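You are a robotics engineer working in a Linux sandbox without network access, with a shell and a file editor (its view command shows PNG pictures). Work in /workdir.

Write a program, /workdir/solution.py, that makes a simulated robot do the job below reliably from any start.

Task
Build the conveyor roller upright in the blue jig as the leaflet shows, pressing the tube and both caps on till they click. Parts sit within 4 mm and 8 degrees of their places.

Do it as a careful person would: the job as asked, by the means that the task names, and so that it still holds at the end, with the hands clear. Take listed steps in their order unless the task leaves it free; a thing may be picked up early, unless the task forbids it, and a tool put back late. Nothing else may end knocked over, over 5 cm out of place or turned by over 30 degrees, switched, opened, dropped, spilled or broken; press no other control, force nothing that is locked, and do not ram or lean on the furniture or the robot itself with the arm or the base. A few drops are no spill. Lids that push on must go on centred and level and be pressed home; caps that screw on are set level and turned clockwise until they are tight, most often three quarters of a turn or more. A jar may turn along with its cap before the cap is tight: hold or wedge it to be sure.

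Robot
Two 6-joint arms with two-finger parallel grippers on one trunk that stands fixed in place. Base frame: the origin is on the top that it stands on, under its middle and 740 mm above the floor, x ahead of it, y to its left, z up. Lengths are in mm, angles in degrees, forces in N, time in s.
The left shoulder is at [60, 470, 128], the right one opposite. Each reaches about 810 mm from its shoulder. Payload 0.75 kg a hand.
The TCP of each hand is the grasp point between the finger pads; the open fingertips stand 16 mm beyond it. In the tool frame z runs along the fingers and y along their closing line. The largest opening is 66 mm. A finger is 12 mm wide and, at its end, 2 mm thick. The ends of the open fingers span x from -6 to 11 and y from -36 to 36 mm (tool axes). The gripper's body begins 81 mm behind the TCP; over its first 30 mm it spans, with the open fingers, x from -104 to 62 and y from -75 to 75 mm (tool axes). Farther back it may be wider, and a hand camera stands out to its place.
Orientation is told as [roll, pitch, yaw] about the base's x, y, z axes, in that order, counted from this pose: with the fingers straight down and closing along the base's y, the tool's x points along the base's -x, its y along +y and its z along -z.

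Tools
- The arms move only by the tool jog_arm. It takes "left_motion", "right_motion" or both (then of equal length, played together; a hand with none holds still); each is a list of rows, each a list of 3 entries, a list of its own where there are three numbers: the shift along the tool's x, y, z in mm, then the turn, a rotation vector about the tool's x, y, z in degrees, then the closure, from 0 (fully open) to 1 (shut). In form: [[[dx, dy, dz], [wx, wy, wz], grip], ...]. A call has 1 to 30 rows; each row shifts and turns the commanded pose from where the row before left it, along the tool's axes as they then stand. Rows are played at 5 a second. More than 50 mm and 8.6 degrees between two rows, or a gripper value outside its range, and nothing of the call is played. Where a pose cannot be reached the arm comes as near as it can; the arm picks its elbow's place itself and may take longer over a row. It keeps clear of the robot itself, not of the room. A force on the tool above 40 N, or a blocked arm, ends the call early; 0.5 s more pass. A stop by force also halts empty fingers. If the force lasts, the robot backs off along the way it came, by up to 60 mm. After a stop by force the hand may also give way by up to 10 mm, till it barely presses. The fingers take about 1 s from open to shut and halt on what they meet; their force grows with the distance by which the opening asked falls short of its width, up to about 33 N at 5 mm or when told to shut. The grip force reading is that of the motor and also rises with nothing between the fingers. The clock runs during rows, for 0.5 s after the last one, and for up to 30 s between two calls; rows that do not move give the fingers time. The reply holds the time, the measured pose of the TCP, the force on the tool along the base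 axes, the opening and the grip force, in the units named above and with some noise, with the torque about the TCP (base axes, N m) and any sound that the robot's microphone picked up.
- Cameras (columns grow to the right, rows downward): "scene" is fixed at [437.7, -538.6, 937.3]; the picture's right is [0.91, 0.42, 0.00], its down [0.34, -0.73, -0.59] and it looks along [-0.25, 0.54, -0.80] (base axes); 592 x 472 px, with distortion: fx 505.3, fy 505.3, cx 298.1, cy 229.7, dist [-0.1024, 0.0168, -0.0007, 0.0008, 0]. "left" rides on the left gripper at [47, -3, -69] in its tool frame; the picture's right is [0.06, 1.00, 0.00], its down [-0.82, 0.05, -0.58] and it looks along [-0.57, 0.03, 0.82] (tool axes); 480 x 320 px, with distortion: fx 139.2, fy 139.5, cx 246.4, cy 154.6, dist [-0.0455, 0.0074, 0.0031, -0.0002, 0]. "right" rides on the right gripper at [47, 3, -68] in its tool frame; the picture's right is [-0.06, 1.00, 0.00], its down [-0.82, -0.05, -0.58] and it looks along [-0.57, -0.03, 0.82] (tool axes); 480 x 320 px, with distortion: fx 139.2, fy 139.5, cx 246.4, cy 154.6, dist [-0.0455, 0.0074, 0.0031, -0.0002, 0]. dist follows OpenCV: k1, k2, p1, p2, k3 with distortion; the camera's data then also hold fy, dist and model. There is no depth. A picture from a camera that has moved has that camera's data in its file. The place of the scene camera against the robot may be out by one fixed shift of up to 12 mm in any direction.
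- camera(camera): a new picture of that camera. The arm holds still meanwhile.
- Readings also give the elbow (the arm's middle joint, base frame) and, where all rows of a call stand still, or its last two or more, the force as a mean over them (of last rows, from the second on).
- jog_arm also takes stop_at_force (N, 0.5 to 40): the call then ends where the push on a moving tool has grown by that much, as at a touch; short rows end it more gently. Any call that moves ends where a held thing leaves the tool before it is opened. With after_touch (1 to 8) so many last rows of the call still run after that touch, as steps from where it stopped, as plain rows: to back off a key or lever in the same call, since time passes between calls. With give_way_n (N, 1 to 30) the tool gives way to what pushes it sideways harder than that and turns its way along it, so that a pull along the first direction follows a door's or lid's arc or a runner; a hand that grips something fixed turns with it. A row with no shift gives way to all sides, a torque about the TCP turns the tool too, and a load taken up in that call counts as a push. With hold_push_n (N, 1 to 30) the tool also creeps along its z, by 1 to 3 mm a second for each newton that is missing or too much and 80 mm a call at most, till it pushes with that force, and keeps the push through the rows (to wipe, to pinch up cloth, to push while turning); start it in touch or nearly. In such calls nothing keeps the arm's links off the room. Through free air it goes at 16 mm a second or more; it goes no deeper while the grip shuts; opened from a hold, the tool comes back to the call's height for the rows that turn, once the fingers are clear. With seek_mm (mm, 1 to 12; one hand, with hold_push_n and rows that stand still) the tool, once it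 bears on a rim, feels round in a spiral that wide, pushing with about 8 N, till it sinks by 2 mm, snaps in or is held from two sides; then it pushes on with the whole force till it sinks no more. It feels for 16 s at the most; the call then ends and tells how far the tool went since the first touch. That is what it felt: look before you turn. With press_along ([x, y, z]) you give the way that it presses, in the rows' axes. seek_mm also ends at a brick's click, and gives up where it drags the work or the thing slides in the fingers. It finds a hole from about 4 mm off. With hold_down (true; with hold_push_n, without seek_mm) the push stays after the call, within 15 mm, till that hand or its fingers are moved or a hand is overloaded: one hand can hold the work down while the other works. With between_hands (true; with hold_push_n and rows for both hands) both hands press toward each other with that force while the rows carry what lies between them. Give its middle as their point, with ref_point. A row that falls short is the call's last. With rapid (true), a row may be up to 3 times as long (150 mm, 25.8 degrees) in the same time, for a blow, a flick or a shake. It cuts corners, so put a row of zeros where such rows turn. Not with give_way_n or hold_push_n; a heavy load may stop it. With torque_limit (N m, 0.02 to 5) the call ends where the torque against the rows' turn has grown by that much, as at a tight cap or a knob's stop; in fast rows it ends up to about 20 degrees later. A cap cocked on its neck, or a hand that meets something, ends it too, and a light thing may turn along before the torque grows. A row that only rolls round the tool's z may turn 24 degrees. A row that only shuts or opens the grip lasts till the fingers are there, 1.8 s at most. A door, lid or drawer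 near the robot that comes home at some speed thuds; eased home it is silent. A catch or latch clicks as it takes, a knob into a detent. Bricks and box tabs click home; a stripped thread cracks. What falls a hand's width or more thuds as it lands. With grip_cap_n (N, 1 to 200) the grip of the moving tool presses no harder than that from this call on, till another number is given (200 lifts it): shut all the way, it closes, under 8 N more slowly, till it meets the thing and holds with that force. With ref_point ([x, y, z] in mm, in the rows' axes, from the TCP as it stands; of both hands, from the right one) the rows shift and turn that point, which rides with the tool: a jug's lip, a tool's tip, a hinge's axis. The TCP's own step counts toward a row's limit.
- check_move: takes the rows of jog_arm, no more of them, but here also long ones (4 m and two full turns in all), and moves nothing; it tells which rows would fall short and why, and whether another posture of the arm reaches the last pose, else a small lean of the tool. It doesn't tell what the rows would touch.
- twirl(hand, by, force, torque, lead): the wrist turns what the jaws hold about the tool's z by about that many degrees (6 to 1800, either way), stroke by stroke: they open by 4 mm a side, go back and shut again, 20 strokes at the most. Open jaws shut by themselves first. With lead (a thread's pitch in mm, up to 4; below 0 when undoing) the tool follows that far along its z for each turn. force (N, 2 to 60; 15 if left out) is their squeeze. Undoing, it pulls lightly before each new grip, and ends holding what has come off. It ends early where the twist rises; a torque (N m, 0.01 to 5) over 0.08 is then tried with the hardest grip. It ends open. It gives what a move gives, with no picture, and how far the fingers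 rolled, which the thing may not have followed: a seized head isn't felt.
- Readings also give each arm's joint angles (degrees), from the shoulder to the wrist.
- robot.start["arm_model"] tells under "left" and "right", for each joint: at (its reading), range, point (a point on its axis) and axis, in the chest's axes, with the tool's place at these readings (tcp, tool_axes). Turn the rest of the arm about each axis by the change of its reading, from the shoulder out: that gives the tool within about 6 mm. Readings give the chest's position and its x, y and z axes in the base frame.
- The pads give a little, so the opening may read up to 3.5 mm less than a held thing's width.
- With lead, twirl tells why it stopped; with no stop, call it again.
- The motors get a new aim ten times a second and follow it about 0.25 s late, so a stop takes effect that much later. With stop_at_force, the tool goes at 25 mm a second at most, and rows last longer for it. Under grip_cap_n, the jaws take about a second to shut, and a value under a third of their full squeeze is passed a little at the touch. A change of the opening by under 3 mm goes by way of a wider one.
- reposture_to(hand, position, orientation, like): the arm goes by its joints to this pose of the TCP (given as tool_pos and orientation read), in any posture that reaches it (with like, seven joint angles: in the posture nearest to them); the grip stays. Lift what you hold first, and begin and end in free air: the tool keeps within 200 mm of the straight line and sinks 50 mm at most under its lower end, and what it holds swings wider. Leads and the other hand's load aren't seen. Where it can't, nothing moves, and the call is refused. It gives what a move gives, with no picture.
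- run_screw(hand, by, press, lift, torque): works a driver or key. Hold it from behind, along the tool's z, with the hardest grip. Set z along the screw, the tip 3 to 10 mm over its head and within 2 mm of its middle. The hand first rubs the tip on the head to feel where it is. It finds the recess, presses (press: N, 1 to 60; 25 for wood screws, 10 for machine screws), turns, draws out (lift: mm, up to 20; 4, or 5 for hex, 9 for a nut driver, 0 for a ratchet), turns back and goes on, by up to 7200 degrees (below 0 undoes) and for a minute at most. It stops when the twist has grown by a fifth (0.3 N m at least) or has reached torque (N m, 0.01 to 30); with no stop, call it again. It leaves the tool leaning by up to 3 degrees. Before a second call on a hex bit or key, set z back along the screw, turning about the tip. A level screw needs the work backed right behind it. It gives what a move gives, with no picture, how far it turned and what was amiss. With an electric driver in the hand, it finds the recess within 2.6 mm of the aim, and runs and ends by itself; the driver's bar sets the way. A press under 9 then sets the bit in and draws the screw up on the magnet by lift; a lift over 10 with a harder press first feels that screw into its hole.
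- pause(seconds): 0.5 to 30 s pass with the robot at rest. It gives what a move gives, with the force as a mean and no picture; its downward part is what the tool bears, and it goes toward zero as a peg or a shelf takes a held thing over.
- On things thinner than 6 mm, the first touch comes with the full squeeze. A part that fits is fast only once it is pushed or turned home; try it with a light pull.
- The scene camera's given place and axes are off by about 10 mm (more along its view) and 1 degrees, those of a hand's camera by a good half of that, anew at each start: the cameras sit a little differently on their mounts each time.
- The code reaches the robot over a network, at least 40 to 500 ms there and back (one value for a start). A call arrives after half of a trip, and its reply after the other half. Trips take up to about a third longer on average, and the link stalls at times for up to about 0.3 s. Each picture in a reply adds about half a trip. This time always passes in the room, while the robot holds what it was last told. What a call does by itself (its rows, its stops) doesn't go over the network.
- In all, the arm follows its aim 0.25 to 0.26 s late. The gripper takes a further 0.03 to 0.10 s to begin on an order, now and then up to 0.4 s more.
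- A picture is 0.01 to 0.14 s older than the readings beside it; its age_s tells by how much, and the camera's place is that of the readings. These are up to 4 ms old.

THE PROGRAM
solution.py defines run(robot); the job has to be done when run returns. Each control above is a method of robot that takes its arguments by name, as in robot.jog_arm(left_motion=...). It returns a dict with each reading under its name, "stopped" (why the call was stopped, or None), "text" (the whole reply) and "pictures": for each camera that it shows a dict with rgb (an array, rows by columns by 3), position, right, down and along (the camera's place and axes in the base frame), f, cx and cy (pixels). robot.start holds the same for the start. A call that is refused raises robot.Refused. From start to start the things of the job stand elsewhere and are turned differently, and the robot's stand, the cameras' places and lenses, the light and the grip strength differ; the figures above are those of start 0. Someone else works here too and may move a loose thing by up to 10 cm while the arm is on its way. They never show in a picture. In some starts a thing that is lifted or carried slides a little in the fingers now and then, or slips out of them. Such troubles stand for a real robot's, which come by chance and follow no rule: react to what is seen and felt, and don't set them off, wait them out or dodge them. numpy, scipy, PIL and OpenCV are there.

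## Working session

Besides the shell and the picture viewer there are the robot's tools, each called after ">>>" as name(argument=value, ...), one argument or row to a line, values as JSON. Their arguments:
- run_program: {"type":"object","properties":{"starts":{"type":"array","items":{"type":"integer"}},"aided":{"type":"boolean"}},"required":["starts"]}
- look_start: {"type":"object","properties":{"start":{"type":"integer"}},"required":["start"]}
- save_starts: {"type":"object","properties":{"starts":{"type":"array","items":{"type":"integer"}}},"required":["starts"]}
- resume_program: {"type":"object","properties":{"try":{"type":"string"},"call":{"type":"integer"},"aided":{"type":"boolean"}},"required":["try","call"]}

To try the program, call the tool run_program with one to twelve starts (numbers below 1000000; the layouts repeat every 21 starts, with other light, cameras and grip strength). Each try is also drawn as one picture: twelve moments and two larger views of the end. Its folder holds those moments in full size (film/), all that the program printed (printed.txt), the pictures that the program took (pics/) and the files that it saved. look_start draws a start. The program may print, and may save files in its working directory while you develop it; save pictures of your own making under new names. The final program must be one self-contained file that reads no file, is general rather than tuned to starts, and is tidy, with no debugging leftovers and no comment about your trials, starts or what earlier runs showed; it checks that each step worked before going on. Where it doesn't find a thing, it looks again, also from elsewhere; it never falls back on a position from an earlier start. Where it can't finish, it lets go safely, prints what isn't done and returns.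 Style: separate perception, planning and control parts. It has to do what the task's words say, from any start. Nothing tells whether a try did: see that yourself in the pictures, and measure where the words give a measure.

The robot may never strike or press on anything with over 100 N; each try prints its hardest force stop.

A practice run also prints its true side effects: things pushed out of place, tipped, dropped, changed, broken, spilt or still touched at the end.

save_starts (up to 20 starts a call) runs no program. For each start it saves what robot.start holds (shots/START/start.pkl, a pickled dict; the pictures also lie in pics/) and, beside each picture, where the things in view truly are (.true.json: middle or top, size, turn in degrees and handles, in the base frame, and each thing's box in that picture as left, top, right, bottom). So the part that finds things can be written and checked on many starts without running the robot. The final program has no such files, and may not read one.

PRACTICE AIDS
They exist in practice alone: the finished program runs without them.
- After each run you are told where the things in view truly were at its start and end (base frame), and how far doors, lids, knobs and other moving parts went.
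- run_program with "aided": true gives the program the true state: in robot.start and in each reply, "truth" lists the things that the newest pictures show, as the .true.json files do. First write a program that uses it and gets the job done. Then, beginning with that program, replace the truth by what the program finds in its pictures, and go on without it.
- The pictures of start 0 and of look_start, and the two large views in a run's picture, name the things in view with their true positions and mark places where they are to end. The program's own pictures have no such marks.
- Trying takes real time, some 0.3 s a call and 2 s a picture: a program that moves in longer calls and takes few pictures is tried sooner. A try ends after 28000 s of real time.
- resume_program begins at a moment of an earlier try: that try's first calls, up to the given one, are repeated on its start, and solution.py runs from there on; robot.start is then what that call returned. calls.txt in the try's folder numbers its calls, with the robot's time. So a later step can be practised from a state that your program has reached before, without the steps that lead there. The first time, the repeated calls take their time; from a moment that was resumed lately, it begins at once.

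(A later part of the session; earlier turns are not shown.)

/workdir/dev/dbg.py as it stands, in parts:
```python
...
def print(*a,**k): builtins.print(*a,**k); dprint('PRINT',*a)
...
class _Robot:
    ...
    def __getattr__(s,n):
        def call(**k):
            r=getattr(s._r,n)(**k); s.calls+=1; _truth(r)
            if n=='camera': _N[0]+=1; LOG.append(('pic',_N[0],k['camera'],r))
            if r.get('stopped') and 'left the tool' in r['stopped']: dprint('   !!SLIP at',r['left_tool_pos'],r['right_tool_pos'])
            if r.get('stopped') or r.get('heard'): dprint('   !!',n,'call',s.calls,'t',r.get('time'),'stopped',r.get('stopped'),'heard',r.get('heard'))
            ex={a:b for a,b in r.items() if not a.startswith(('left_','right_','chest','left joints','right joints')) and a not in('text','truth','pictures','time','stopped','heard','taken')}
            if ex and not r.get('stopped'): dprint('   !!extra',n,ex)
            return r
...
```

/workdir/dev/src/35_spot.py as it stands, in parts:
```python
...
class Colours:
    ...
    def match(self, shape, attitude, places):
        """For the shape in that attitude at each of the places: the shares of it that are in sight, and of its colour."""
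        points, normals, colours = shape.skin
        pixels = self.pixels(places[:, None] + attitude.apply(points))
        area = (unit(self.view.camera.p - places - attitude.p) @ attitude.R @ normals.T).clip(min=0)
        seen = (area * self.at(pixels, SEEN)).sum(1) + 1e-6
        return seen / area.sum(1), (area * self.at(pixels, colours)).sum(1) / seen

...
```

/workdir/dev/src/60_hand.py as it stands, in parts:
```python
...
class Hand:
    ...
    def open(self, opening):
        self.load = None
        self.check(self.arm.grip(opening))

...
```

```bash
cd /workdir/runs; sed -i "s/if ex and not r.get('stopped'): dprint/ex.pop('stops so far',0)\n            if ex and not r.get('stopped'): dprint/" ../dev/dbg.py; grep -v 'stops so far' 013_start7/debug.txt | cut -c1-220 | awk '/== deliver/{c++} /== inspect/{exit} c>=1'; cd 013_start4;  python - <<'EOF'
from PIL import Image
ims=[Image.open(f).crop((200,100,460,600)).resize((390,750),Image.BICUBIC) for f in ('ov_011_L1.jpg','ov_012_L1.jpg','ov_013_L1.jpg','ov_014_L1.jpg')]
o=Image.new('RGB',(390*4,750))
for i,m in enumerate(ims): o.paste(m,(390*i,0))
o.save('/tmp/m.png')
EOF
```

```text
== deliver spindle left real 94 truth ([488.0, 446.0, 106.0], 0)
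      follow t71.7 c42 p [489.8 444.4 298.9] err [ 0.5 -0.6 -1.1] [-0.1  0.   0.1] F [-10.9   1.4  -8.6] w 10.9 foot [490.6 443.4 153.4]
      follow t76.6 c43 p [235.6 274.7 301.4] err [-3.2  2.6  1.4] [-0.2 -0.8  0.1] F [ 4.1 -4.8  2.8] w 10.9 foot [235.7 275.1 155.9]
      follow t78.8 c44 p [241.3 269.5 227.5] err [ 2.5 -2.6 12.1] [-1.6 -1.6 -0.2] F [ 2.1 -4.  25.1] w 11.2 foot [243.3 266.4  82.1]
 - line_up ([237.0, 275.0, 139.0], 3)
  pic12 load True (array([ 1.5, -0.1,  1.4, -0.1,  2.3,  0. ]), 59, 100) (array([-0.4, -0.7,  4.9, -0.5,  3.5,  0.1]), 54, 104) H [  5.3  -0.7 146.9] slant 0.8 truth ([237.0, 275.0, 139.0], 3)
  pic12 target True d [-4.1 -0.8 -3.1] yaw 5.5 dskew [0.4 1.3 0.2] own [] sup [73] [146] skew [ 1.3  1.5 -1.1] base [233.3 272.8  -3.1]
      line_up t80.7 c46 p [236.4 270.7 219.4] err [ 0.8  0.1 13.5] [-1.9 -1.7 -0.4] F [ 4.2 -4.2 25.5] w 11.7 foot [238.5 268.1  72.4]
  pic13 load True (array([ 2.3, -0.5,  2.7, -0.6,  1.4,  0. ]), 56, 103) (array([ 2.5, -0.4,  3.3, -0.4,  2.9,  0. ]), 60, 105) H [ 14.7  -0.  150. ] slant 3.7 truth ([235.0, 275.0, 139.0], 2)
  pic13 target True d [-1.5  0.6  0.6] yaw -0.2 dskew [0.1 0.4 0. ] own [] sup [76] [144] skew [ 1.4  1.9 -1.1] base [231.8 273.3  -2.5]
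 - enter ([235.0, 275.0, 139.0], 2)
      enter t82.5 c48 p [236.1 270.4 211.5] err [0.5 0.1 3.3] [-0.3 -0.7  0. ] F [ 4.7 -4.  25.4] w 11.4 foot [234.1 272.6  60.8]
  pic14 load True (array([-0.4, -0.3,  0.4, -0.5,  0.2, -0. ]), 58, 104) (array([ 1.9,  0. , 12.8, -0.3, -1.2,  0. ]), 60, 98) H [ 14.8   0.9 150.4] slant 4.0 truth ([235.0, 275.0, 139.0], 2)
  pic14 target True d [-0.2 -0.2  0.3] yaw -0.0 dskew [ 0.1  0.1 -0.1] own [] sup [78] [146] skew [ 1.5  1.9 -1.2] base [231.5 273.2  -2.2]
      lower t84.0 c50 p [236.  270.4 208.3] err [ 0.7 -0.3  0.5] [-0.1 -0.5  0.1] F [ 0.1 -0.3 26.5] w 11.4 foot [233.6 272.7  57.2]
      lower t85.0 c51 p [236.4 271.2 203.4] err [ 1.1  0.5 -0.8] [ 0.2  0.2 -0.2] F [ 0.8 -0.7 25.4] w 11.4 foot [232.  274.1  52.4]
      lower t85.9 c52 p [236.7 271.1 201.1] err [1.4 0.4 0.6] [0.2 0.1 0.2] F [ 4.6 -3.9 26.3] w 11.2 foot [232.6 274.   50.1]
      lower t86.9 c53 p [235.9 270.2 197. ] err [ 0.6 -0.5  0.1] [-0.2 -0.4  0. ] F [ 4.7 -4.2 25.3] w 11.4 foot [233.1 272.1  45.9]
      settle t87.9 c54 p [235.5 271.1 195.8] err [ 0.2  0.4 -0.1] [ 0.2  0.  -0.1] F [-1.5  1.5 21.5] w 11.2 foot [231.6 274.2  44.8]
      lower t88.8 c55 p [235.6 271.3 191.6] err [ 0.3  0.6 -1. ] [0.  0.1 0.1] F [ 2.4 -2.6 25. ] w 11.7 foot [231.5 273.8  40.6]
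      lower t89.8 c56 p [235.8 270.7 189.9] err [0.5 0.  0.4] [ 0.  -0.2  0. ] F [ 3.5 -0.6 26.3] w 11.2 foot [232.5 273.2  38.8]
      lower t90.8 c57 p [236.2 271.1 185.5] err [ 0.9  0.4 -0.8] [-0.1 -0.  -0.1] F [ 1.6  0.6 26.6] w 11.4 foot [232.5 273.3  34.4]
      lower t91.9 c58 p [235.7 272.1 181.7] err [ 0.4  1.4 -1.5] [0.1 0.  0.1] F [ 1.4  0.3 25.3] w 11.4 foot [231.8 274.8  30.6]
      lower t92.9 c59 p [235.2 271.3 179. ] err [-0.1  0.6 -1. ] [ 0.1 -0.1  0. ] F [ 2.   0.2 25.7] w 11.4 foot [231.7 274.   27.9]
      lower t93.8 c60 p [236.  270.2 176.5] err [ 0.7 -0.5 -0.4] [ 0.1 -0.1  0. ] F [ 1.3 -0.7 26.2] w 11.4 foot [232.5 272.9  25.4]
 - push_home ([235.0, 274.0, 139.0], 3)
      lower t94.8 c61 p [236.  270.9 167.6] err [ 0.   0.7 -0.3] [ 0.1 -0.1 -0.2] F [ 1.8  0.1 26.1] w 11.7 foot [232.9 274.   16.5]
      push_home t95.7 c62 p [236.  270.3 164.7] err [ 0.   0.1 -0.9] [-0.1 -0.1 -0.1] F [ 1.6  0.1 26. ] w 11.4 foot [232.7 272.8  13.6]
      push_home t96.7 c63 p [236.7 269.8 163.5] err [ 0.7 -0.4 -0.1] [-0.1  0.   0.3] F [ 1.4  1.3 25.2] w 11.2 foot [233.2 272.1  12.4]
      push_home t97.6 c64 p [236.6 269.2 162.9] err [ 0.6 -1.   1.3] [-0.1 -0.3  0. ] F [ 3.3 -2.6 37.3] w 11.2 foot [233.8 271.5  11.8]
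   !! jog_arm call 65 t 98.7 stopped stopped in row 1 (left hand): the force on the tool passed its limit at 40 N (the readings are from after the stop); the commanded pose is now the measured one heard None
PRINT Trying again: the arm stopped: stopped in row 1 (left hand): the force on the tool passed its limit at 40 N (the readings are from after the stop); the commanded pose is now the measured one.
 - let_go ([236.0, 272.0, 139.0], 4)
      relax t102.3 c68 p [236.9 269.5 163. ] err [ 0.4  0.3 -0.1] [-0.1  0.3  0.1] F [ 2.1 -0.5 25.2] w 11.2 foot [233.6 271.3  11.9]
   grip 34 -> 34.3 0.0
      rise t105.8 c70 p [234.1 268.1 229.5] err [ -1.3   0.  -13.5] [ 1.9  2.2 -0. ] F [-1.7  3.4 -4.2] w 34.3
```

View /tmp/m.png

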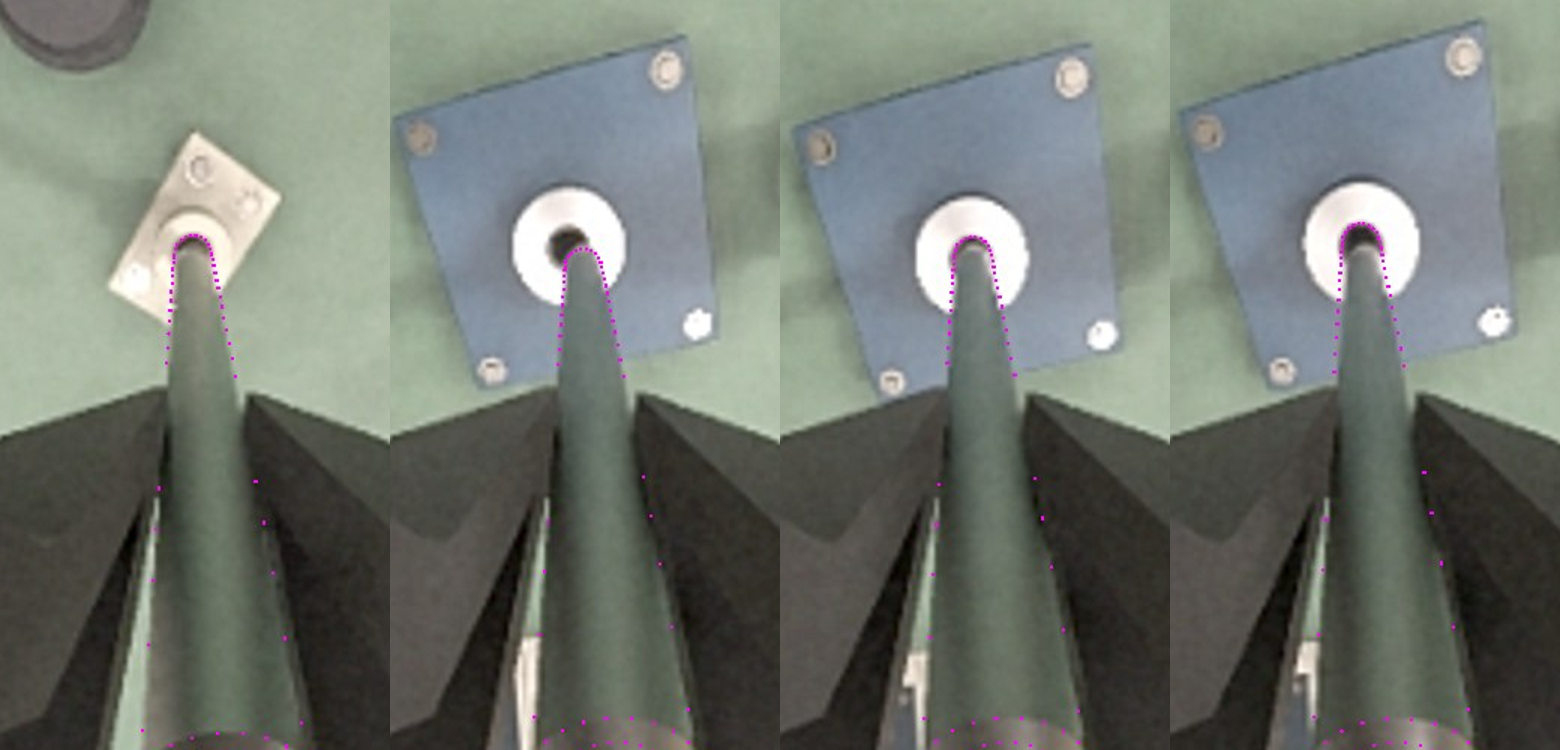

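```bash
cd /workdir/runs; grep -v 'stops so far' 013_start7/debug.txt | cut -c1-220 | awk '/== fetch/{c++} /== deliver/{exit} c>=1'; for s in 2 3 4 5 6 7 8 9 10 11 12 14; do echo $s; grep -m7 '      lift' 013_start$s/debug.txt | sed 's/.*err//' | cut -c1-70 | tr '\n' '|' | sed 's/ w [0-9.]* foot[^|]*|/|/g; s/\[[^]]*\] F/F/g'; grep -m1 '== deliver' 013_start$s/debug.txt | sed 's/.*truth//'; done; cd 013_start7;  python - <<'EOF'
from PIL import Image
import glob
ims=[Image.open(f).crop((160,100,500,690)) for f in ['ov_010_T1.jpg']+sorted(glob.glob('ov_01[12]_L*.jpg'))]
o=Image.new('RGB',(340*len(ims),590))
for i,m in enumerate(ims): o.paste(m,(340*i,0))
o.save('/tmp/m.png')
EOF
```

```text
== fetch spindle left real 55 truth ([488.0, 445.0, 104.0], 0)
  plan ('left', 0.0, array([492. , 444.9, 156. ,   0. ,   0. ]), None, 0) pose [489.  444.9   6. ] [0. 0. 1.]
   grip 34 -> 34.1 0.0
      follow t48.1 c19 p [492.1 447.1 271.6] err [ 0.1  2.2 -4.4] [0.2 0.9 0.5] F [-10.6   0.8  -6.3] w 34.1
  pic8 target True d [ 3.8 -2.5  1.7] yaw 5.5 dskew [-0.1  0.1  0.2] own [0.1 0.4 0. ] sup [63 83] [77 74] skew [ 0.7  0.3 -1.2] base [485.7 445.5   1.7]
 - grasp None
      grasp t50.4 c21 p [489.5 446.4 222.8] err [-0.1  1.1 -4.9] [ 0.1  1.  -0.2] F [11.8 -0.6  3.4] w 34.1
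  pic9 target True d [ 0.3  0.1 -1.6] yaw -0.2 dskew [ 0.1 -0.2  0. ] own [-0.  0. -0.] sup [64 74] [78 82] skew [ 0.8  0.2 -1.2] base [486.  445.6   0.1]
      lower t51.7 c23 p [490.  445.7 213.9] err [0.1 0.2 0.6] [-0.1 -0.3 -0.2] F [10.6 -0.6  4.2] w 34.1
      lower t52.6 c24 p [490.8 445.9 204.9] err [0.9 0.4 1.2] [ 0.2 -0.   0.4] F [0.7 0.  3. ] w 34.1
      lower t53.5 c25 p [490.4 445.4 195.7] err [ 0.5 -0.1  1.5] [0.1 0.1 0.1] F [10.4 -0.6  3.1] w 34.1
      lower t54.5 c26 p [490.2 444.7 183. ] err [ 0.3 -0.8 -1.7] [-0.1 -0.1  0.1] F [7.9 0.1 3.6] w 34.1
      lower t55.5 c27 p [490.6 446.8 175.6] err [0.7 1.3 0.4] [-0.1 -0.2  0.1] F [ 0.5 -0.3  2.9] w 34.1
      lower t56.5 c28 p [489.2 445.2 165.5] err [-0.7 -0.3 -0.1] [-0.1  0.2  0.1] F [2.5 0.8 4.1] w 34.1
      lower t57.4 c29 p [490.1 445.2 157.6] err [ 0.2 -0.3  1.5] [-0.1  0.1  0.1] F [2.  0.  3.1] w 34.1
  pic10 target True d [0.7 0.1 0.1] yaw -0.1 dskew [ 0.1 -0.2 -0. ] own [-0.1 -0.  -0. ] sup [58 72] [78 92] skew [ 0.9  0.  -1.2] base [486.7 445.7   0.2]
  pic10 target True d [ 1.5  0.4 -0.2] yaw 0.2 dskew [-0.5  0.4 -0. ] own [ 0.1 -0.  -0. ] sup [37 80] [78 92] skew [ 0.9  0.  -1.2] base [486.7 445.7   0.2]
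      settle t59.3 c31 p [490.4 446.  155.3] err [-0.1  0.2 -0.9] [ 0.2  0.4 -0.1] F [-6.9  1.4 -2.5] w 34.1
      relax t60.3 c32 p [490.5 445.8 155.5] err [ 0.1 -0.2  0.2] [0.  0.  0.1] F [ 0.3  0.2 -1.2] w 34.1
   grip 0 -> 11.2 33.2
      lift t62.7 c34 p [490.3 445.2 160. ] err [-0.2 -0.3 -0.6] [-0.1  0.3  0. ] F [-3.   0.1 -6.1] w 11.2 foot [485.6 445.1  10.7]
      lift t63.7 c35 p [490.6 445.9 164.5] err [ 0.1  0.4 -1.1] [0.  0.3 0. ] F [-0.9 -0.5 -6.8] w 11.2 foot [486.  446.1  15.2]
      lift t64.7 c36 p [491.  445.4 168.5] err [ 0.5 -0.1 -2.1] [ 0.  -0.  -0.2] F [-1.3  0.1 -7.5] w 11.2 foot [487.1 445.6  19.1]
      lift t65.6 c37 p [490.8 445.  176.1] err [ 0.3 -0.5  0.5] [-0.1  0.1 -0.1] F [ 1.6  0.4 -5.2] w 11.2 foot [486.7 444.9  26.8]
      lift t66.6 c38 p [489.7 445.6 180.2] err [-0.8  0.1 -0.4] [0.1 0.1 0.1] F [-0.4  0.3 -6.7] w 11.2 foot [485.6 446.   30.9]
      lift t67.7 c39 p [490.2 445.1 184.3] err [-0.3 -0.4 -1.3] [-0.1  0.   0. ] F [-4.6  0.  -5.3] w 11.2 foot [486.3 445.   34.9]
      lift t68.8 c40 p [491.2 444.9 198.9] err [ 0.7 -0.6 -1.7] [-0.  -0.1 -0.3] F [-4.3  1.  -5.2] w 13.3 foot [487.6 445.1  49.5]
  pic11 load True (array([-1. ,  0. , -3.9,  0.1, -1.4, -0. ]), 68, 104) H [ -1.5  -0.8 145.5] slant -1.4 truth ([488.0, 446.0, 106.0], 0)
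2
 [-0.4 -0.1 -0.2] F [ 0.2  0.9 -6.6]| [-0.8 -0.2 -1.8] F [-0.6  0.4 -6.4]| [-0.1 -0.1 -0.6] F [-0.9 -0.3 -6.4]| [-0.2  0.  -0.8] F [-2.3  1.  -6.7]| [-0.1 -0.3  0.5] F [-1.3 -0.3 -6.6]| [-0.6 -0.2  0.3] F [-0.5 -1.  -6.3]| [ 0.4  0.7 -0.9] F [-9.1  2.3 -6.3]| ([488.0, 375.0, 148.0], 1)
3
 [0.7 0.5 0.3] F [ 0.1 -0.4 -7.3]| [ 0.   0.2 -0.1] F [-0.4 -0.3 -6.1]| [-0.2  0.2  0. ] F [-0.2  0.5 -7.3]| [-0.3  0.8  0.1] F [-2.5 -3.1 -6. ]| [0.7 0.2 0.2] F [-0.5 -0.2 -6.4]| [-0.1  0.3  0.5] F [-0.7 -0.7 -7.5]| [-0.8 -0.2 -0.5] F [-0.4 -0.3 -6. ]| ([304.0, -276.0, 148.0], 0)
4
 [0.6 0.  0.8] F [-1.6 -0.1 -5.2]| [ 0.6  0.2 -2.5] F [ 0.1  0.1 -6. ]| [ 0.4  0.  -0.7] F [ 0.7  0.9 -5.6]| [0.2 0.  0.2] F [ 0.8  0.4 -6.1]| [0.  0.1 0.1] F [ 0.3  0.6 -6.1]| [ 0.  -0.1 -0.4] F [-0.1 -0.8 -6.7]| [ 0.2 -0.1 -0.8] F [-4.3  0.8 -4.7]| ([488.0, 374.0, 149.0], 0)
5
 [-0.5 -0.1 -2.4] F [ 0.7 -0.6 -6. ]| [ 0.2  0.1 -0.2] F [-0.3  0.3 -6. ]| [0.  0.4 0.4] F [ 1.1  0.1 -5.4]| [ 0.4 -0.7  0.7] F [-6.   1.1 -5.6]| [ 0.1  0.9 -0.7] F [ 0.4  0.1 -5.6]| [0.4 0.7 0.2] F [ 1.2 -0.9 -5.3]| [-1.   0.4 -3.2] F [-3.1  1.  -5.1]| ([487.0, 375.0, 145.0], 0)
6
 [ 0.4 -0.1 -0.1] F [-0.1  0.1 -6.6]| [-0.4 -0.5  1.9] F [ 1.5 -0.2 -5. ]| [ 0.  -0.1  1.3] F [-10.1   1.6  -6.1]| [-0.1  0.1  0.5] F [-9.   2.  -4.8]| [-0.4 -0.3 -0.6] F [-3.7 -0.3 -4. ]| [ 0.1  0.2 -1.3] F [-5.6  2.1 -5.5]| [1.1 0.2 0.7] F [-6.1  1.1 -5.9]| ([489.0, 375.0, 150.0], 0)
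7
 [-0.2 -0.3 -0.6] F [-3.   0.1 -6.1]| [ 0.1  0.4 -1.1] F [-0.9 -0.5 -6.8]| [ 0.5 -0.1 -2.1] F [-1.3  0.1 -7.5]| [ 0.3 -0.5  0.5] F [ 1.6  0.4 -5.2]| [-0.8  0.1 -0.4] F [-0.4  0.3 -6.7]| [-0.3 -0.4 -1.3] F [-4.6  0.  -5.3]| [ 0.7 -0.6 -1.7] F [-4.3  1.  -5.2]| ([488.0, 446.0, 106.0], 0)
8
 [ 0.1 -0.8 -0.3] F [ 1.1  1.5 -6.2]| [-0.2 -0.4  0.2] F [ 1.2 -2.8 -6.2]| [ 0.4 -0.4 -0.3] F [ 0.2 -1.1 -5.2]| [-0.3  0.  -1.2] F [ 1.1 -0.5 -6.2]| [ 0.6 -0.4  0.2] F [-0.6  1.1 -5.9]| [ 0.4  1.  -0.7] F [-0.8 -4.4 -6. ]| [ 0.   0.  -0.3] F [ 0.3  0.3 -5.5]| ([69.0, -310.0, 149.0], 0)
9
 [0.4 0.1 1.6] F [-0.4 -0.1 -5.8]| [0.3 0.5 0.3] F [-3.4  0.1 -4.1]| [-0.3  0.5 -0.4] F [-3.4  0.7 -5.1]| [0.4 0.7 1.1] F [-2.4  0.6 -4.9]| [-0.4  0.  -1.3] F [ 1.1  1.9 -6.1]| [-0.3  0.1 -1.5] F [-2.6  0.3 -4.8]| [ 0.4 -0.2  0. ] F [-3.5  0.5 -5.1]| ([489.0, 375.0, 150.0], 0)
10
 [0.  0.6 0.1] F [ 1.7  0.7 -7. ]| [ 0.  -0.3  0.1] F [ 0.2  0.6 -6.5]| [-0.5 -0.4 -1.1] F [-0.7  1.5 -6.9]| [-0.2 -0.5  0. ] F [ 0.3  0.4 -6.8]| [-0.2 -1.  -0.5] F [ 0.8  0.2 -6.9]| [-1.  -0.1 -0.8] F [ 1.4 -4.7 -5.7]| [-0.9 -1.1  0.5] F [-0.2  1.2 -5.8]| ([18.0, -261.0, 150.0], 0)
11
 [-0.1 -0.3  0.4] F [ 0.1  2.1 -5.9]| [ 0.1  0.1 -0.4] F [ 1.8  3.  -5.6]| [ 0.   0.4 -0.6] F [ 1.7  1.7 -5. ]| [ 0.  -0.5  0.2] F [-1.3  0.9 -5.2]| [-0.3  0.6  0.3] F [ 1.1 -4.  -5.7]| [-0.5 -0.2 -0.1] F [-0.5  2.5 -5.5]| [ 0.8  0.  -0.9] F [ 0.   1.7 -5.2]| ([71.0, -310.0, 148.0], 0)
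12
 [-0.1  0.4  2.4] F [ 0.3 -0.6 -3.8]| [ 0.   0.2 -2. ] F [-8.5  0.6 -4.3]| [-0.4  0.1 -3. ] F [ 0.9  0.2 -6.4]| [ 0.5  0.  -0.6] F [-1.1  0.5 -6.6]| [-0.1  0.1  2.1] F [ 0.3  0.  -6.4]| [-0.1  0.  -1.4] F [-10.1   0.2  -5.3]| [ 0.  -0.1 -3.5] F [-0.2  0.4 -6.3]| ([487.0, 445.0, 138.0], 0)
14
 [-0.1 -0.1  0.5] F [ 0.3  1.1 -6.2]| [-0.5  0.3 -0.6] F [-0.3  0.4 -6.5]| [-0.3 -0.4 -0.2] F [-0.4  0.6 -7. ]| [-0.5  0.1 -1.1] F [ 0.7  1.3 -5.9]| [-0.5 -0.3  0.4] F [-0.4  1.2 -6.4]| [-0.1 -0.3 -0.2] F [ 0.7 -1.  -5.3]| [-1.2  0.1 -0.7] F [ 0.  -1.2 -6.1]| ([20.0, -260.0, 148.0], 0)
```

View /tmp/m.png

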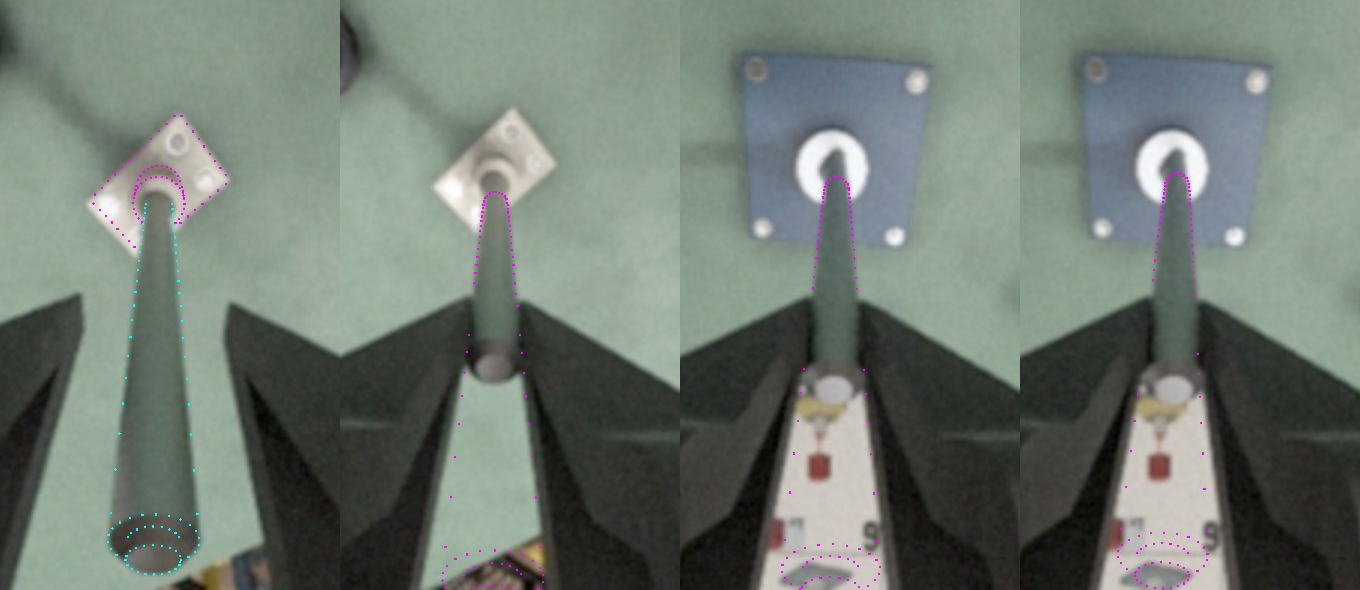

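```bash
cd /workdir/runs; cat > ../dev/fstat.py <<'EOF'
import re,sys,glob,numpy as np
np.set_printoptions(precision=1,suppress=True,linewidth=200)
for d in sys.argv[1:]:
    rows={}; phase=''
    for l in open(d+'/debug.txt'):
        if l.startswith(' - '): phase=l.split()[1]
        m=re.match(r'      (\w+) t.* err \[(.*?)\] \[.*?\] F \[(.*?)\]',l)
        if m:
            k=m[1]+('_'+phase if m[1]=='lower' else '')
            if k in('follow','grasp','lift','settle','line_up','lower_grasp','rise'): rows.setdefault(k,[]).append([float(x) for x in (m[2]+' '+m[3]).split()])
    a=np.vstack(list(rows.values()))
    print(d,'Fz',np.percentile(a[:,5],[0,1,99,100]),'Fxy',np.percentile(np.hypot(a[:,3],a[:,4]),[50,99,100]),'ez',np.percentile(a[:,2],[0,5,95,100]),'exy',np.percentile(np.hypot(a[:,0],a[:,1]),[50,95,100]))
EOF
python ../dev/fstat.py 013_*; grep -h -B3 -A1 SLIP 013_*/debug.txt | cut -c1-200; for s in 2 3 4 5 6 7 8 9 10 11 12 14; do echo; echo -n "$s: "; grep ' load ' 013_start$s/debug.txt | sed 's/.* H \[//; s/\] slant/ s/; s/ truth.*//' | awk '{printf "%s/%s ",$3,$5}' | cut -c1-330; done
```

```text
013_start10 Fz [-11.3 -10.8   5.9   7.5] Fxy [ 3.4 14.4 14.8] ez [-8.1 -6.3  5.   9.2] exy [1.2 3.8 5.9]
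013_start11 Fz [-10.6  -9.2  15.8  18.2] Fxy [ 4.9 17.4 18.5] ez [-10.6  -5.1   4.    6.8] exy [ 1.   4.  19.5]
013_start12 Fz [-9.5 -8.6  4.6  5.4] Fxy [ 2.7 14.2 14.5] ez [-6.5 -3.5  3.5 10.1] exy [0.8 3.2 4.1]
013_start14 Fz [-13.2 -11.4   5.2   5.4] Fxy [ 2.8 13.3 14.3] ez [-12.9  -5.1   3.8   7. ] exy [0.9 3.3 7.1]
013_start2 Fz [-10.2  -9.7   4.5   5.8] Fxy [ 3.1 12.9 13.5] ez [-4.3 -2.6  3.1  5.2] exy [0.8 2.3 3.8]
013_start3 Fz [-12.  -11.9   5.4   5.9] Fxy [ 3.3 14.  14.5] ez [-5.8 -2.9  4.9  6.5] exy [0.9 2.6 3.6]
013_start4 Fz [-10.  -10.    3.6   4.1] Fxy [ 1.6 10.3 10.4] ez [-4.2 -2.7  2.5  6.3] exy [0.8 2.7 3.4]
013_start5 Fz [-10.6  -8.8   4.2   4.4] Fxy [ 3.2 15.6 15.7] ez [-12.8  -4.5   4.7   8.1] exy [1.1 2.9 5.6]
013_start6 Fz [-10.6  -9.8  16.3  23.4] Fxy [ 3.7 17.2 21.5] ez [-5.4 -2.6  3.   8.7] exy [0.8 2.6 5.5]
013_start7 Fz [-8.6 -7.9 24.2 25.5] Fxy [ 2.9 11.  11.8] ez [-19.4  -4.9   1.5  13.5] exy [1.5 4.  5.9]
013_start8 Fz [-10.6  -9.5   5.1   7.3] Fxy [ 4.3 13.1 14.4] ez [-7.8 -4.9  4.   7.8] exy [0.7 4.1 5.5]
013_start9 Fz [-10.3  -8.4   4.6  10.4] Fxy [ 3.4 13.1 13.6] ez [-8.9 -3.4  3.7  6.2] exy [1.3 3.  4.8]
      relax t233.2 c193 p [ 23.6 217.7  37.2] err [ 0.2  0.5 -1. ] [ 0.1  0.1 -0. ] F [-0.8  2.1 -4.2] w 65.9
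   grip 0 -> 34.1 19.8
      lift t235.3 c195 p [ 23.9 216.5  46.3] err [ 0.3 -1.7  0.7] [-0.1 -0.1  0.1] F [-0.5  0.2 -6. ] w 34.9 foot [ 24.  217.5  11.7]
   !!SLIP at [23.1, 213.8, 61.6] [354.2, -470.4, 328.0]
   !! jog_arm call 196 t 236.5 stopped stopped in row 3 (left hand): the held thing left the tool; the commanded pose is now the measured one heard None
--
  pic37 load True (array([-0.1,  0. ,  1.1, -0.1, -0.6,  0. ]), 73, 209) H [11.5  0.2 34.8] slant 19.6 truth ([35.0, -153.0, 61.0], 0)
== deliver yellow cap left real 369 truth ([35.0, -153.0, 61.0], 0)
      follow t244.8 c214 p [  38.4 -150.2  127.5] err [ 0.3  0.  -2.5] [ 0.3 -0.   0.2] F [ 0.1 15.7 -3.3] w 35.0 foot [  38.3 -151.5   90.8]
   !!SLIP at [65.3, -133.3, 137.9] [347.2, -471.3, 338.9]
   !! jog_arm call 215 t 246.0 stopped stopped in row 3 (left hand): the held thing left the tool; the commanded pose is now the measured one heard None

2: 147.1/1.9 148.6/-1.0 150./-0.4 149.8/0.5 49./-0.3 50.4/-0.5 50.3/-0.5 50./-0.6 87.9/4.6 87.8/4.7 87.8/4.7 87.7/4.7 87.6/4.7 34.1/-0.1 38.3/-0.2 38.7/-0.7 38.5/-0.5 38.6/-0.5 21.8/-6.6 22.2/-6.5 22.3/-6.4 22.8/-6.7 22.9/-6.3 23.1/-6.6 

3: 150.1/0.6 150.1/-1.3 150.1/0.3 150.1/-0.3 49.9/9.6 50.1/9.6 50./9.7 50.1/9.7 85.4/19.6 84.7/19.6 84.7/19.6 84.7/19.5 84.8/19.5 35.2/9.2 35.5/9.0 35.5/9.0 35.4/10.1 35.6/10.6 23.9/3.3 24.3/2.9 24.3/3.0 24.4/3.1 

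4: 149./0.5 150.3/-0.7 150.4/0.4 150.3/1.5 144.4/4.8 141.7/11.6 135.6/13.3 131.7/13.8 49.6/-0.5 49.9/-0.4 49.8/-0.4 49.8/-0.4 88.6/-0.4 89.4/0.1 89.4/0.1 89.4/0.2 89.3/0.1 35.1/9.2 35.6/9.0 35.7/8.9 35.4/9.3 35.3/9.8 22.2/-6.8 22.8/-6.6 23./-6.5 22.9/-6.2 

5: 149.8/0.0 149.9/-1.2 149.9/-1.3 149.8/-0.1 143.7/1.8 50.3/5.3 50.7/5.3 50.7/5.3 50.6/5.2 87.8/-0.0 95.7/3.3 95.8/3.3 95.8/3.3 95.9/3.4 34.8/19.6 34.7/18.1 38.1/18.3 38.2/18.1 38./18.4 37.8/18.8 23./4.1 23.1/3.7 23.3/4.3 23.1/4.0 

6: 150.8/-0.6 151.6/-1.9 152./-1.9 152.1/-2.2 149.7/2.8 58.1/-0.3 59./-0.3 58.9/-0.3 58.9/-0.2 89.9/-0.2 89.7/-0.4 89.8/-0.3 89.9/-0.4 89.8/-0.3 35.1/0.3 36.1/-1.7 36.3/-1.9 35.6/-1.2 35.5/-0.1 35.7/0.1 22.6/-2.0 25.1/-2.6 25.2/-2.9 25.1/-2.1 

7: 145.5/-1.4 146.9/0.8 150./3.7 150.4/4.0 108./43.7 88.6/57.1 88.4/58.8 88.2/57.0 87.3/57.8 86.1/56.3 85.4/57.2 84.5/57.4 84.6/57.6 84./57.9 83.2/57.1 81.3/57.5 79.3/62.4 79.4/62.8 78./63.1 78.4/62.6 77.3/60.7 77.6/60.8 75./62.4 73.4/63.7 74.3/62.2 70.8/65.7 68.5/67.1 68./67.0 67.3/67.4 68.4/66.2 69.8/66.0 69.1/66.7 

8: 150.8/3.4 150.7/3.4 150.8/3.4 150.7/3.3 147.6/3.0 143.4/7.3 143.4/7.4 143.4/7.2 49.5/15.1 49.2/14.9 49.2/14.9 49.2/14.9 80.9/24.2 80.6/24.1 80.6/24.1 80.6/24.1 81.1/23.5 35.3/-1.8 34.4/0.8 34.1/1.2 34.7/-0.7 34.8/-0.6 23.4/9.9 23.3/9.7 23.4/9.8 23.2/9.9 

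9: 147.8/0.7 147.9/-0.6 147.9/0.3 147.9/-0.2 50.4/-0.3 50.5/-0.2 50.5/-0.2 50.5/-0.1 88./-0.2 87.7/-0.2 87.8/-0.2 87.8/-0.2 87.9/-0.2 35.3/4.0 35.4/3.6 35.3/3.5 34.7/4.6 34.8/4.6 25.4/-5.1 25.7/-5.2 25.9/-4.9 26.1/-4.9 

10: 148.9/10.0 149.7/9.0 149.1/10.5 149.8/8.9 144.6/14.0 137.3/20.0 137.2/20.2 137.2/20.3 48.7/20.0 48.8/19.9 48.8/19.9 48.7/19.8 86.4/14.7 84.6/14.5 84.6/14.5 84.5/14.4 86./15.2 36.7/2.8 37.2/2.2 37.3/1.8 37.3/1.8 36./3.0 35.6/3.6 22.9/12.5 23.5/11.9 23.6/12.2 23.7/12.3 

11: 149.9/-0.1 149.8/-0.0 149.6/1.0 149.2/2.3 144.9/4.6 139.6/9.7 139.6/9.5 139.6/9.3 133.4/12.3 128.7/13.8 128.7/14.1 128.7/14.0 121.5/20.6 114.7/25.6 113.7/26.6 113.6/26.7 106.6/33.2 103.1/34.5 102.5/34.9 101.3/35.6 99.1/38.8 

12: 157.2/0.4 157./-0.3 157.2/-0.3 157.1/-1.3 153.6/5.4 151.1/8.9 150.9/8.7 150.9/8.6 48.6/-0.2 50.8/-0.1 51.1/-0.1 50.5/-0.3 94.9/4.6 94.5/4.5 94.5/4.5 94.5/4.5 94.5/4.6 34.9/-1.0 34.9/-1.6 34.8/-1.3 34.7/-1.2 34.8/-1.1 21.7/-0.9 21.6/-1.3 21.2/-1.3 21.3/-2.0 

14: 147.6/8.7 147.7/9.4 147.5/8.9 147.3/10.7 49.6/25.3 49.5/25.0 49.5/24.9 49.5/25.1 85.4/14.5 87.1/14.6 87.3/14.7 87./14.7 88.3/14.6 35.3/4.0 36./4.4 36./4.3 36.3/3.9 36.4/3.2 23.4/21.0 22.7/19.3 22.4/19.0 22.3/19.0 
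```

```bash
cd /workdir/runs; awk '/SLIP/{c=1} /== inspect yellow/{exit} c' 013_start5/debug.txt | grep -v '^      \(follow\|lower\|rise\|relax\)' | cut -c1-230 | head -70
```

```text
   !!SLIP at [65.3, -133.3, 137.9] [347.2, -471.3, 338.9]
   !! jog_arm call 215 t 246.0 stopped stopped in row 3 (left hand): the held thing left the tool; the commanded pose is now the measured one heard None
PRINT Trying again: the yellow cap left the fingers.
   grip 66.0 -> 66.0 0.1
== search yellow cap left real 378 truth ([52.0, -139.0, 14.0], 0)
== fetch yellow cap left real 380 truth ([52.0, -139.0, 14.0], 0)
  plan ('right', 29.7, array([  30.5, -130. ,   32.9,  180. ,  -15. ]), None, 0) pose [  62.6 -130.    25. ] [-1.  0.  0.]
   grip 66.0 -> 66.0 0.1
  pic39 target False d [ 8.  -2.5 -0.1] yaw -1.4 dskew [ 0.1 -0.4 -0. ] own [] sup [38] [122] skew [-3.3 -1.2  0.7] base [  62.6 -130.    25. ]
  pic39 target False d [  7.4 -11.   -6.1] yaw 0.5 dskew [ 1.  -0.6  0. ] own [] sup [42] [124] skew [-3.3 -1.2  0.7] base [  62.6 -130.    25. ]
PRINT Trying again: the yellow cap isn't where it was.
   grip 66.0 -> 66.0 0.0
== search yellow cap right real 406 truth ([52.0, -139.0, 14.0], 0)
== fetch yellow cap right real 407 truth ([52.0, -139.0, 14.0], 0)
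  plan None pose [  68.  -146.9   25. ] [0.9 0.5 0. ]
PRINT Trying again: the yellow cap can't be reached.
   grip 66.0 -> 66.0 0.1
== search yellow cap right real 415 truth ([52.0, -139.0, 14.0], 0)
== fetch yellow cap right real 416 truth ([52.0, -139.0, 14.0], 0)
  plan ('left', 6.1, array([  69.9, -149.7,   36.8,  -75. ,   20. ]), None, 0) pose [  70. -150.    0.] [0. 0. 1.]
   grip 66.0 -> 66.0 0.1
  pic42 target True d [-1.2 -1.8 -3.5] yaw 0.0 dskew [-0.2  0.5  0.1] own [] sup [85] [227] skew [ 1.4 -0.1 -0.1] base [  56.3 -136.8   -3.5]
 - grasp None
      grasp t318.1 c245 p [  56.6 -136.8   42. ] err [ 0.4 -0.2 -9. ] [ 1.  -0.2  0.3] F [-0.5 -9.7  0.1] w 66.0
  pic43 target True d [-0.9  0.1  0.5] yaw -0.0 dskew [ 0.   0.3 -0.1] own [] sup [73] [229] skew [ 1.4  0.2 -0.2] base [  55.4 -136.7   -3. ]
      settle t319.2 c247 p [  54.8 -136.    38.6] err [ -0.5   0.5 -12.8] [ 1.3 -0.1 -0.2] F [ -1.3 -14.7  -1.6] w 66.0
      settle t320.3 c248 p [  55.1 -135.7   54.1] err [-0.2  0.8  2.7] [-0.3  0.   0.2] F [ -1.4 -14.3  -0.9] w 66.0
  pic44 target True d [ 0.2 -0.1 -0.2] yaw -0.0 dskew [ 0.1  0.1 -0. ] own [] sup [72] [232] skew [ 1.5  0.3 -0.3] base [  55.6 -136.8   -3.2]
   grip 0 -> 42.3 21.7
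PRINT Trying again: the fingers missed the yellow cap.
   grip 66.0 -> 66.0 0.1
== fetch yellow cap left real 453 truth ([61.0, -141.0, 14.0], 0)
  plan ('left', 4.1, array([  56. , -137.3,   33. , -120. ,   15. ]), None, 0) pose [  56.3 -136.8   -3.5] [-0.  0.  1.]
   grip 66.0 -> 66.0 0.1
  pic45 target True d [-1.6 -3.7 -4.4] yaw 0.0 dskew [-0.4 -0.6  0. ] own [] sup [82] [230] skew [ 1.1 -1.1 -0.2] base [  65.9 -138.7   -4.4]
 - grasp None
      grasp t342.1 c263 p [  63.9 -138.9   49.2] err [-1.7  0.3 -0.6] [-0.   0.1 -0.1] F [-0.1 -3.2  2. ] w 66.0
  pic46 target True d [-0.3  0.1  0.5] yaw -0.0 dskew [ 0.  -0.1 -0. ] own [] sup [87] [229] skew [ 1.1 -1.2 -0.2] base [  65.6 -138.7   -3.9]
  pic47 target True d [-0.2  0.4 -0.2] yaw -0.0 dskew [-0.   0.1  0. ] own [] sup [82] [228] skew [ 1.1 -1.1 -0.2] base [  65.4 -138.2   -4.1]
   grip 0 -> 48.1 21.6
PRINT Trying again: the fingers missed the yellow cap.
   grip 66.0 -> 66.0 0.1
== fetch yellow cap left real 477 truth ([61.0, -141.0, 14.0], 0)
  plan ('left', 7.4, array([  65.8, -138.5,   32.4,  -60. ,   20. ]), None, 0) pose [  65.9 -138.7   -4.4] [-0. -0.  1.]
   grip 66.0 -> 66.0 0.1
  pic48 target True d [-0.2  0.6 -2.4] yaw 0.0 dskew [ 0.2  0.6 -0. ] own [] sup [83] [232] skew [ 1.7 -0.  -0.2] base [  64.8 -139.4   -2.4]
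 - grasp None
      grasp t359.5 c276 p [  63.9 -136.9   45.7] err [-0.8  2.2 -6.3] [0.7 0.1 0.1] F [-0.3 -2.1  2.8] w 66.0
  pic49 target True d [-0.2  0.   0.2] yaw -0.0 dskew [ 0.1  0.2 -0. ] own [] sup [76] [230] skew [ 1.8  0.2 -0.2] base [  64.6 -139.3   -2.2]
      settle t360.5 c278 p [  63.2 -138.4   45.6] err [-1.2  0.7 -6.6] [ 0.3 -0.3  0.2] F [ 0.  -1.  -3.7] w 66.0
      settle t361.3 c279 p [  65.1 -140.5   56. ] err [ 0.7 -1.4  3.8] [-0.6  0.   0.1] F [-0.7  0.3 -4.5] w 66.0
  pic50 target True d [-0.2 -0.1 -0.1] yaw -0.0 dskew [0.1 0.1 0. ] own [] sup [72] [231] skew [ 1.9  0.3 -0.2] base [  64.4 -139.4   -2.3]
   grip 0 -> 34.5 21.6
      lift t367.2 c286 p [  65.1 -137.3   40.5] err [-0.6  0.9 -2. ] [ 0.3  0.2 -0. ] F [-0.2  0.9 -6.2] w 34.5 foot [  64.7 -136.3    4. ]
      lift t368.6 c287 p [  65.8 -138.9   79.6] err [ 0.1 -0.7  0.1] [ 0.3 -0.1 -0. ] F [-0.9 -0.1 -4.8] w 34.5 foot [  65.5 -137.9   43.1]
  pic51 load True (array([-0.8,  0.1,  0.2, -0.7, -1.8,  0.3]), 77, 209) H [11.5  0.5 34.7] slant 18.1 truth ([63.0, -140.0, 60.0], 0)
== deliver yellow cap left real 501 truth ([63.0, -140.0, 60.0], 0)
 - line_up ([271.0, 193.0, 243.0], 1)
  pic52 load True (array([ 1.6, -0.1,  3.5,  0.6,  0.2, -0.2]), 81, 210) H [13.2  0.1 38.1] slant 18.3 truth ([271.0, 193.0, 242.0], 1)
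  pic52 target True d [0.7 1.1 4.2] yaw -4.8 dskew [-0.9  0.3 -0. ] own [-0.1 -0.1  0.   0.   0.   0.  -0.2  0.1 -0. ] sup [ 75  82   0 100] [12 56  0 63] skew [ 0.7 -0.2 -0.2] base [242.  203.8  -1.6]
      line_up t380.0 c293 p [276.2 195.3 265.1] err [ 1.5  0.2 -0.6] [-0.1  0.  -0.3] F [ 3.3 -6.6  3.6] w 34.0 foot [275.7 195.4 224.8]
  pic53 load True (array([ 0. , -0. ,  0. ,  0.1, -0.1, -0. ]), 82, 210) H [13.1 -0.  38.2] slant 18.1 truth ([272.0, 194.0, 239.0], 2)
  pic53 target True d [-0.1  0.1  0.1] yaw -0.1 dskew [ 0.  0. -0.] own [ 0.  -0.   0.1  0.   0.   0.  -0.   0.  -0.1] sup [69 87  0 93] [13 54  0 63] skew [ 0.7 -0.2 -0.3] base [241.9 203.9  -1.5]
 - enter ([272.0, 194.0, 239.0], 2)
      enter t381.8 c295 p [241.8 203.6 263.3] err [-0.2 -0.3 -0.7] [-0.1  0.1  0.3] F [ 4.1 -6.1  2. ] w 34.0 foot [241.2 203.7 222.9]
  pic54 load True (array([ 0. ,  0.1, -0.2,  0.1,  0.3, -0. ]), 83, 211) H [13.3 -0.  38. ] slant 18.4 truth ([237.0, 202.0, 237.0], 2)
  pic54 target True d [ 0.7 -0.8  0.1] yaw 0.8 dskew [ 0.1  0.2 -0.4] own [ 0.  -0.1 -0.   0.1  0.2  0.   0.1 -0.1 -0. ] sup [36  0 33 82] [46  0 12 86] skew [ 0.8 -0.  -0.7] base [242.6 203.   -1.4]
 - enter ([237.0, 203.0, 206.0], 2)
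  pic55 load True (array([ 0. , -0. , -0.1,  0. ,  0.3, -0. ]), 78, 211) H [13.5 -0.1 37.8] slant 18.8 truth ([239.0, 202.0, 197.0], 2)
  pic55 target True d [-0.2 -0.2 -0.8] yaw 0.3 dskew [ 0.5  0.4 -0.3] own [ 0.1 -0.1  0.  -0.   0.2  0.   0.1 -0.1  0. ] sup [58  0 84 85] [46  0 13 76] skew [ 1.3  0.4 -0.9] base [242.4 202.8  -2.2]
```

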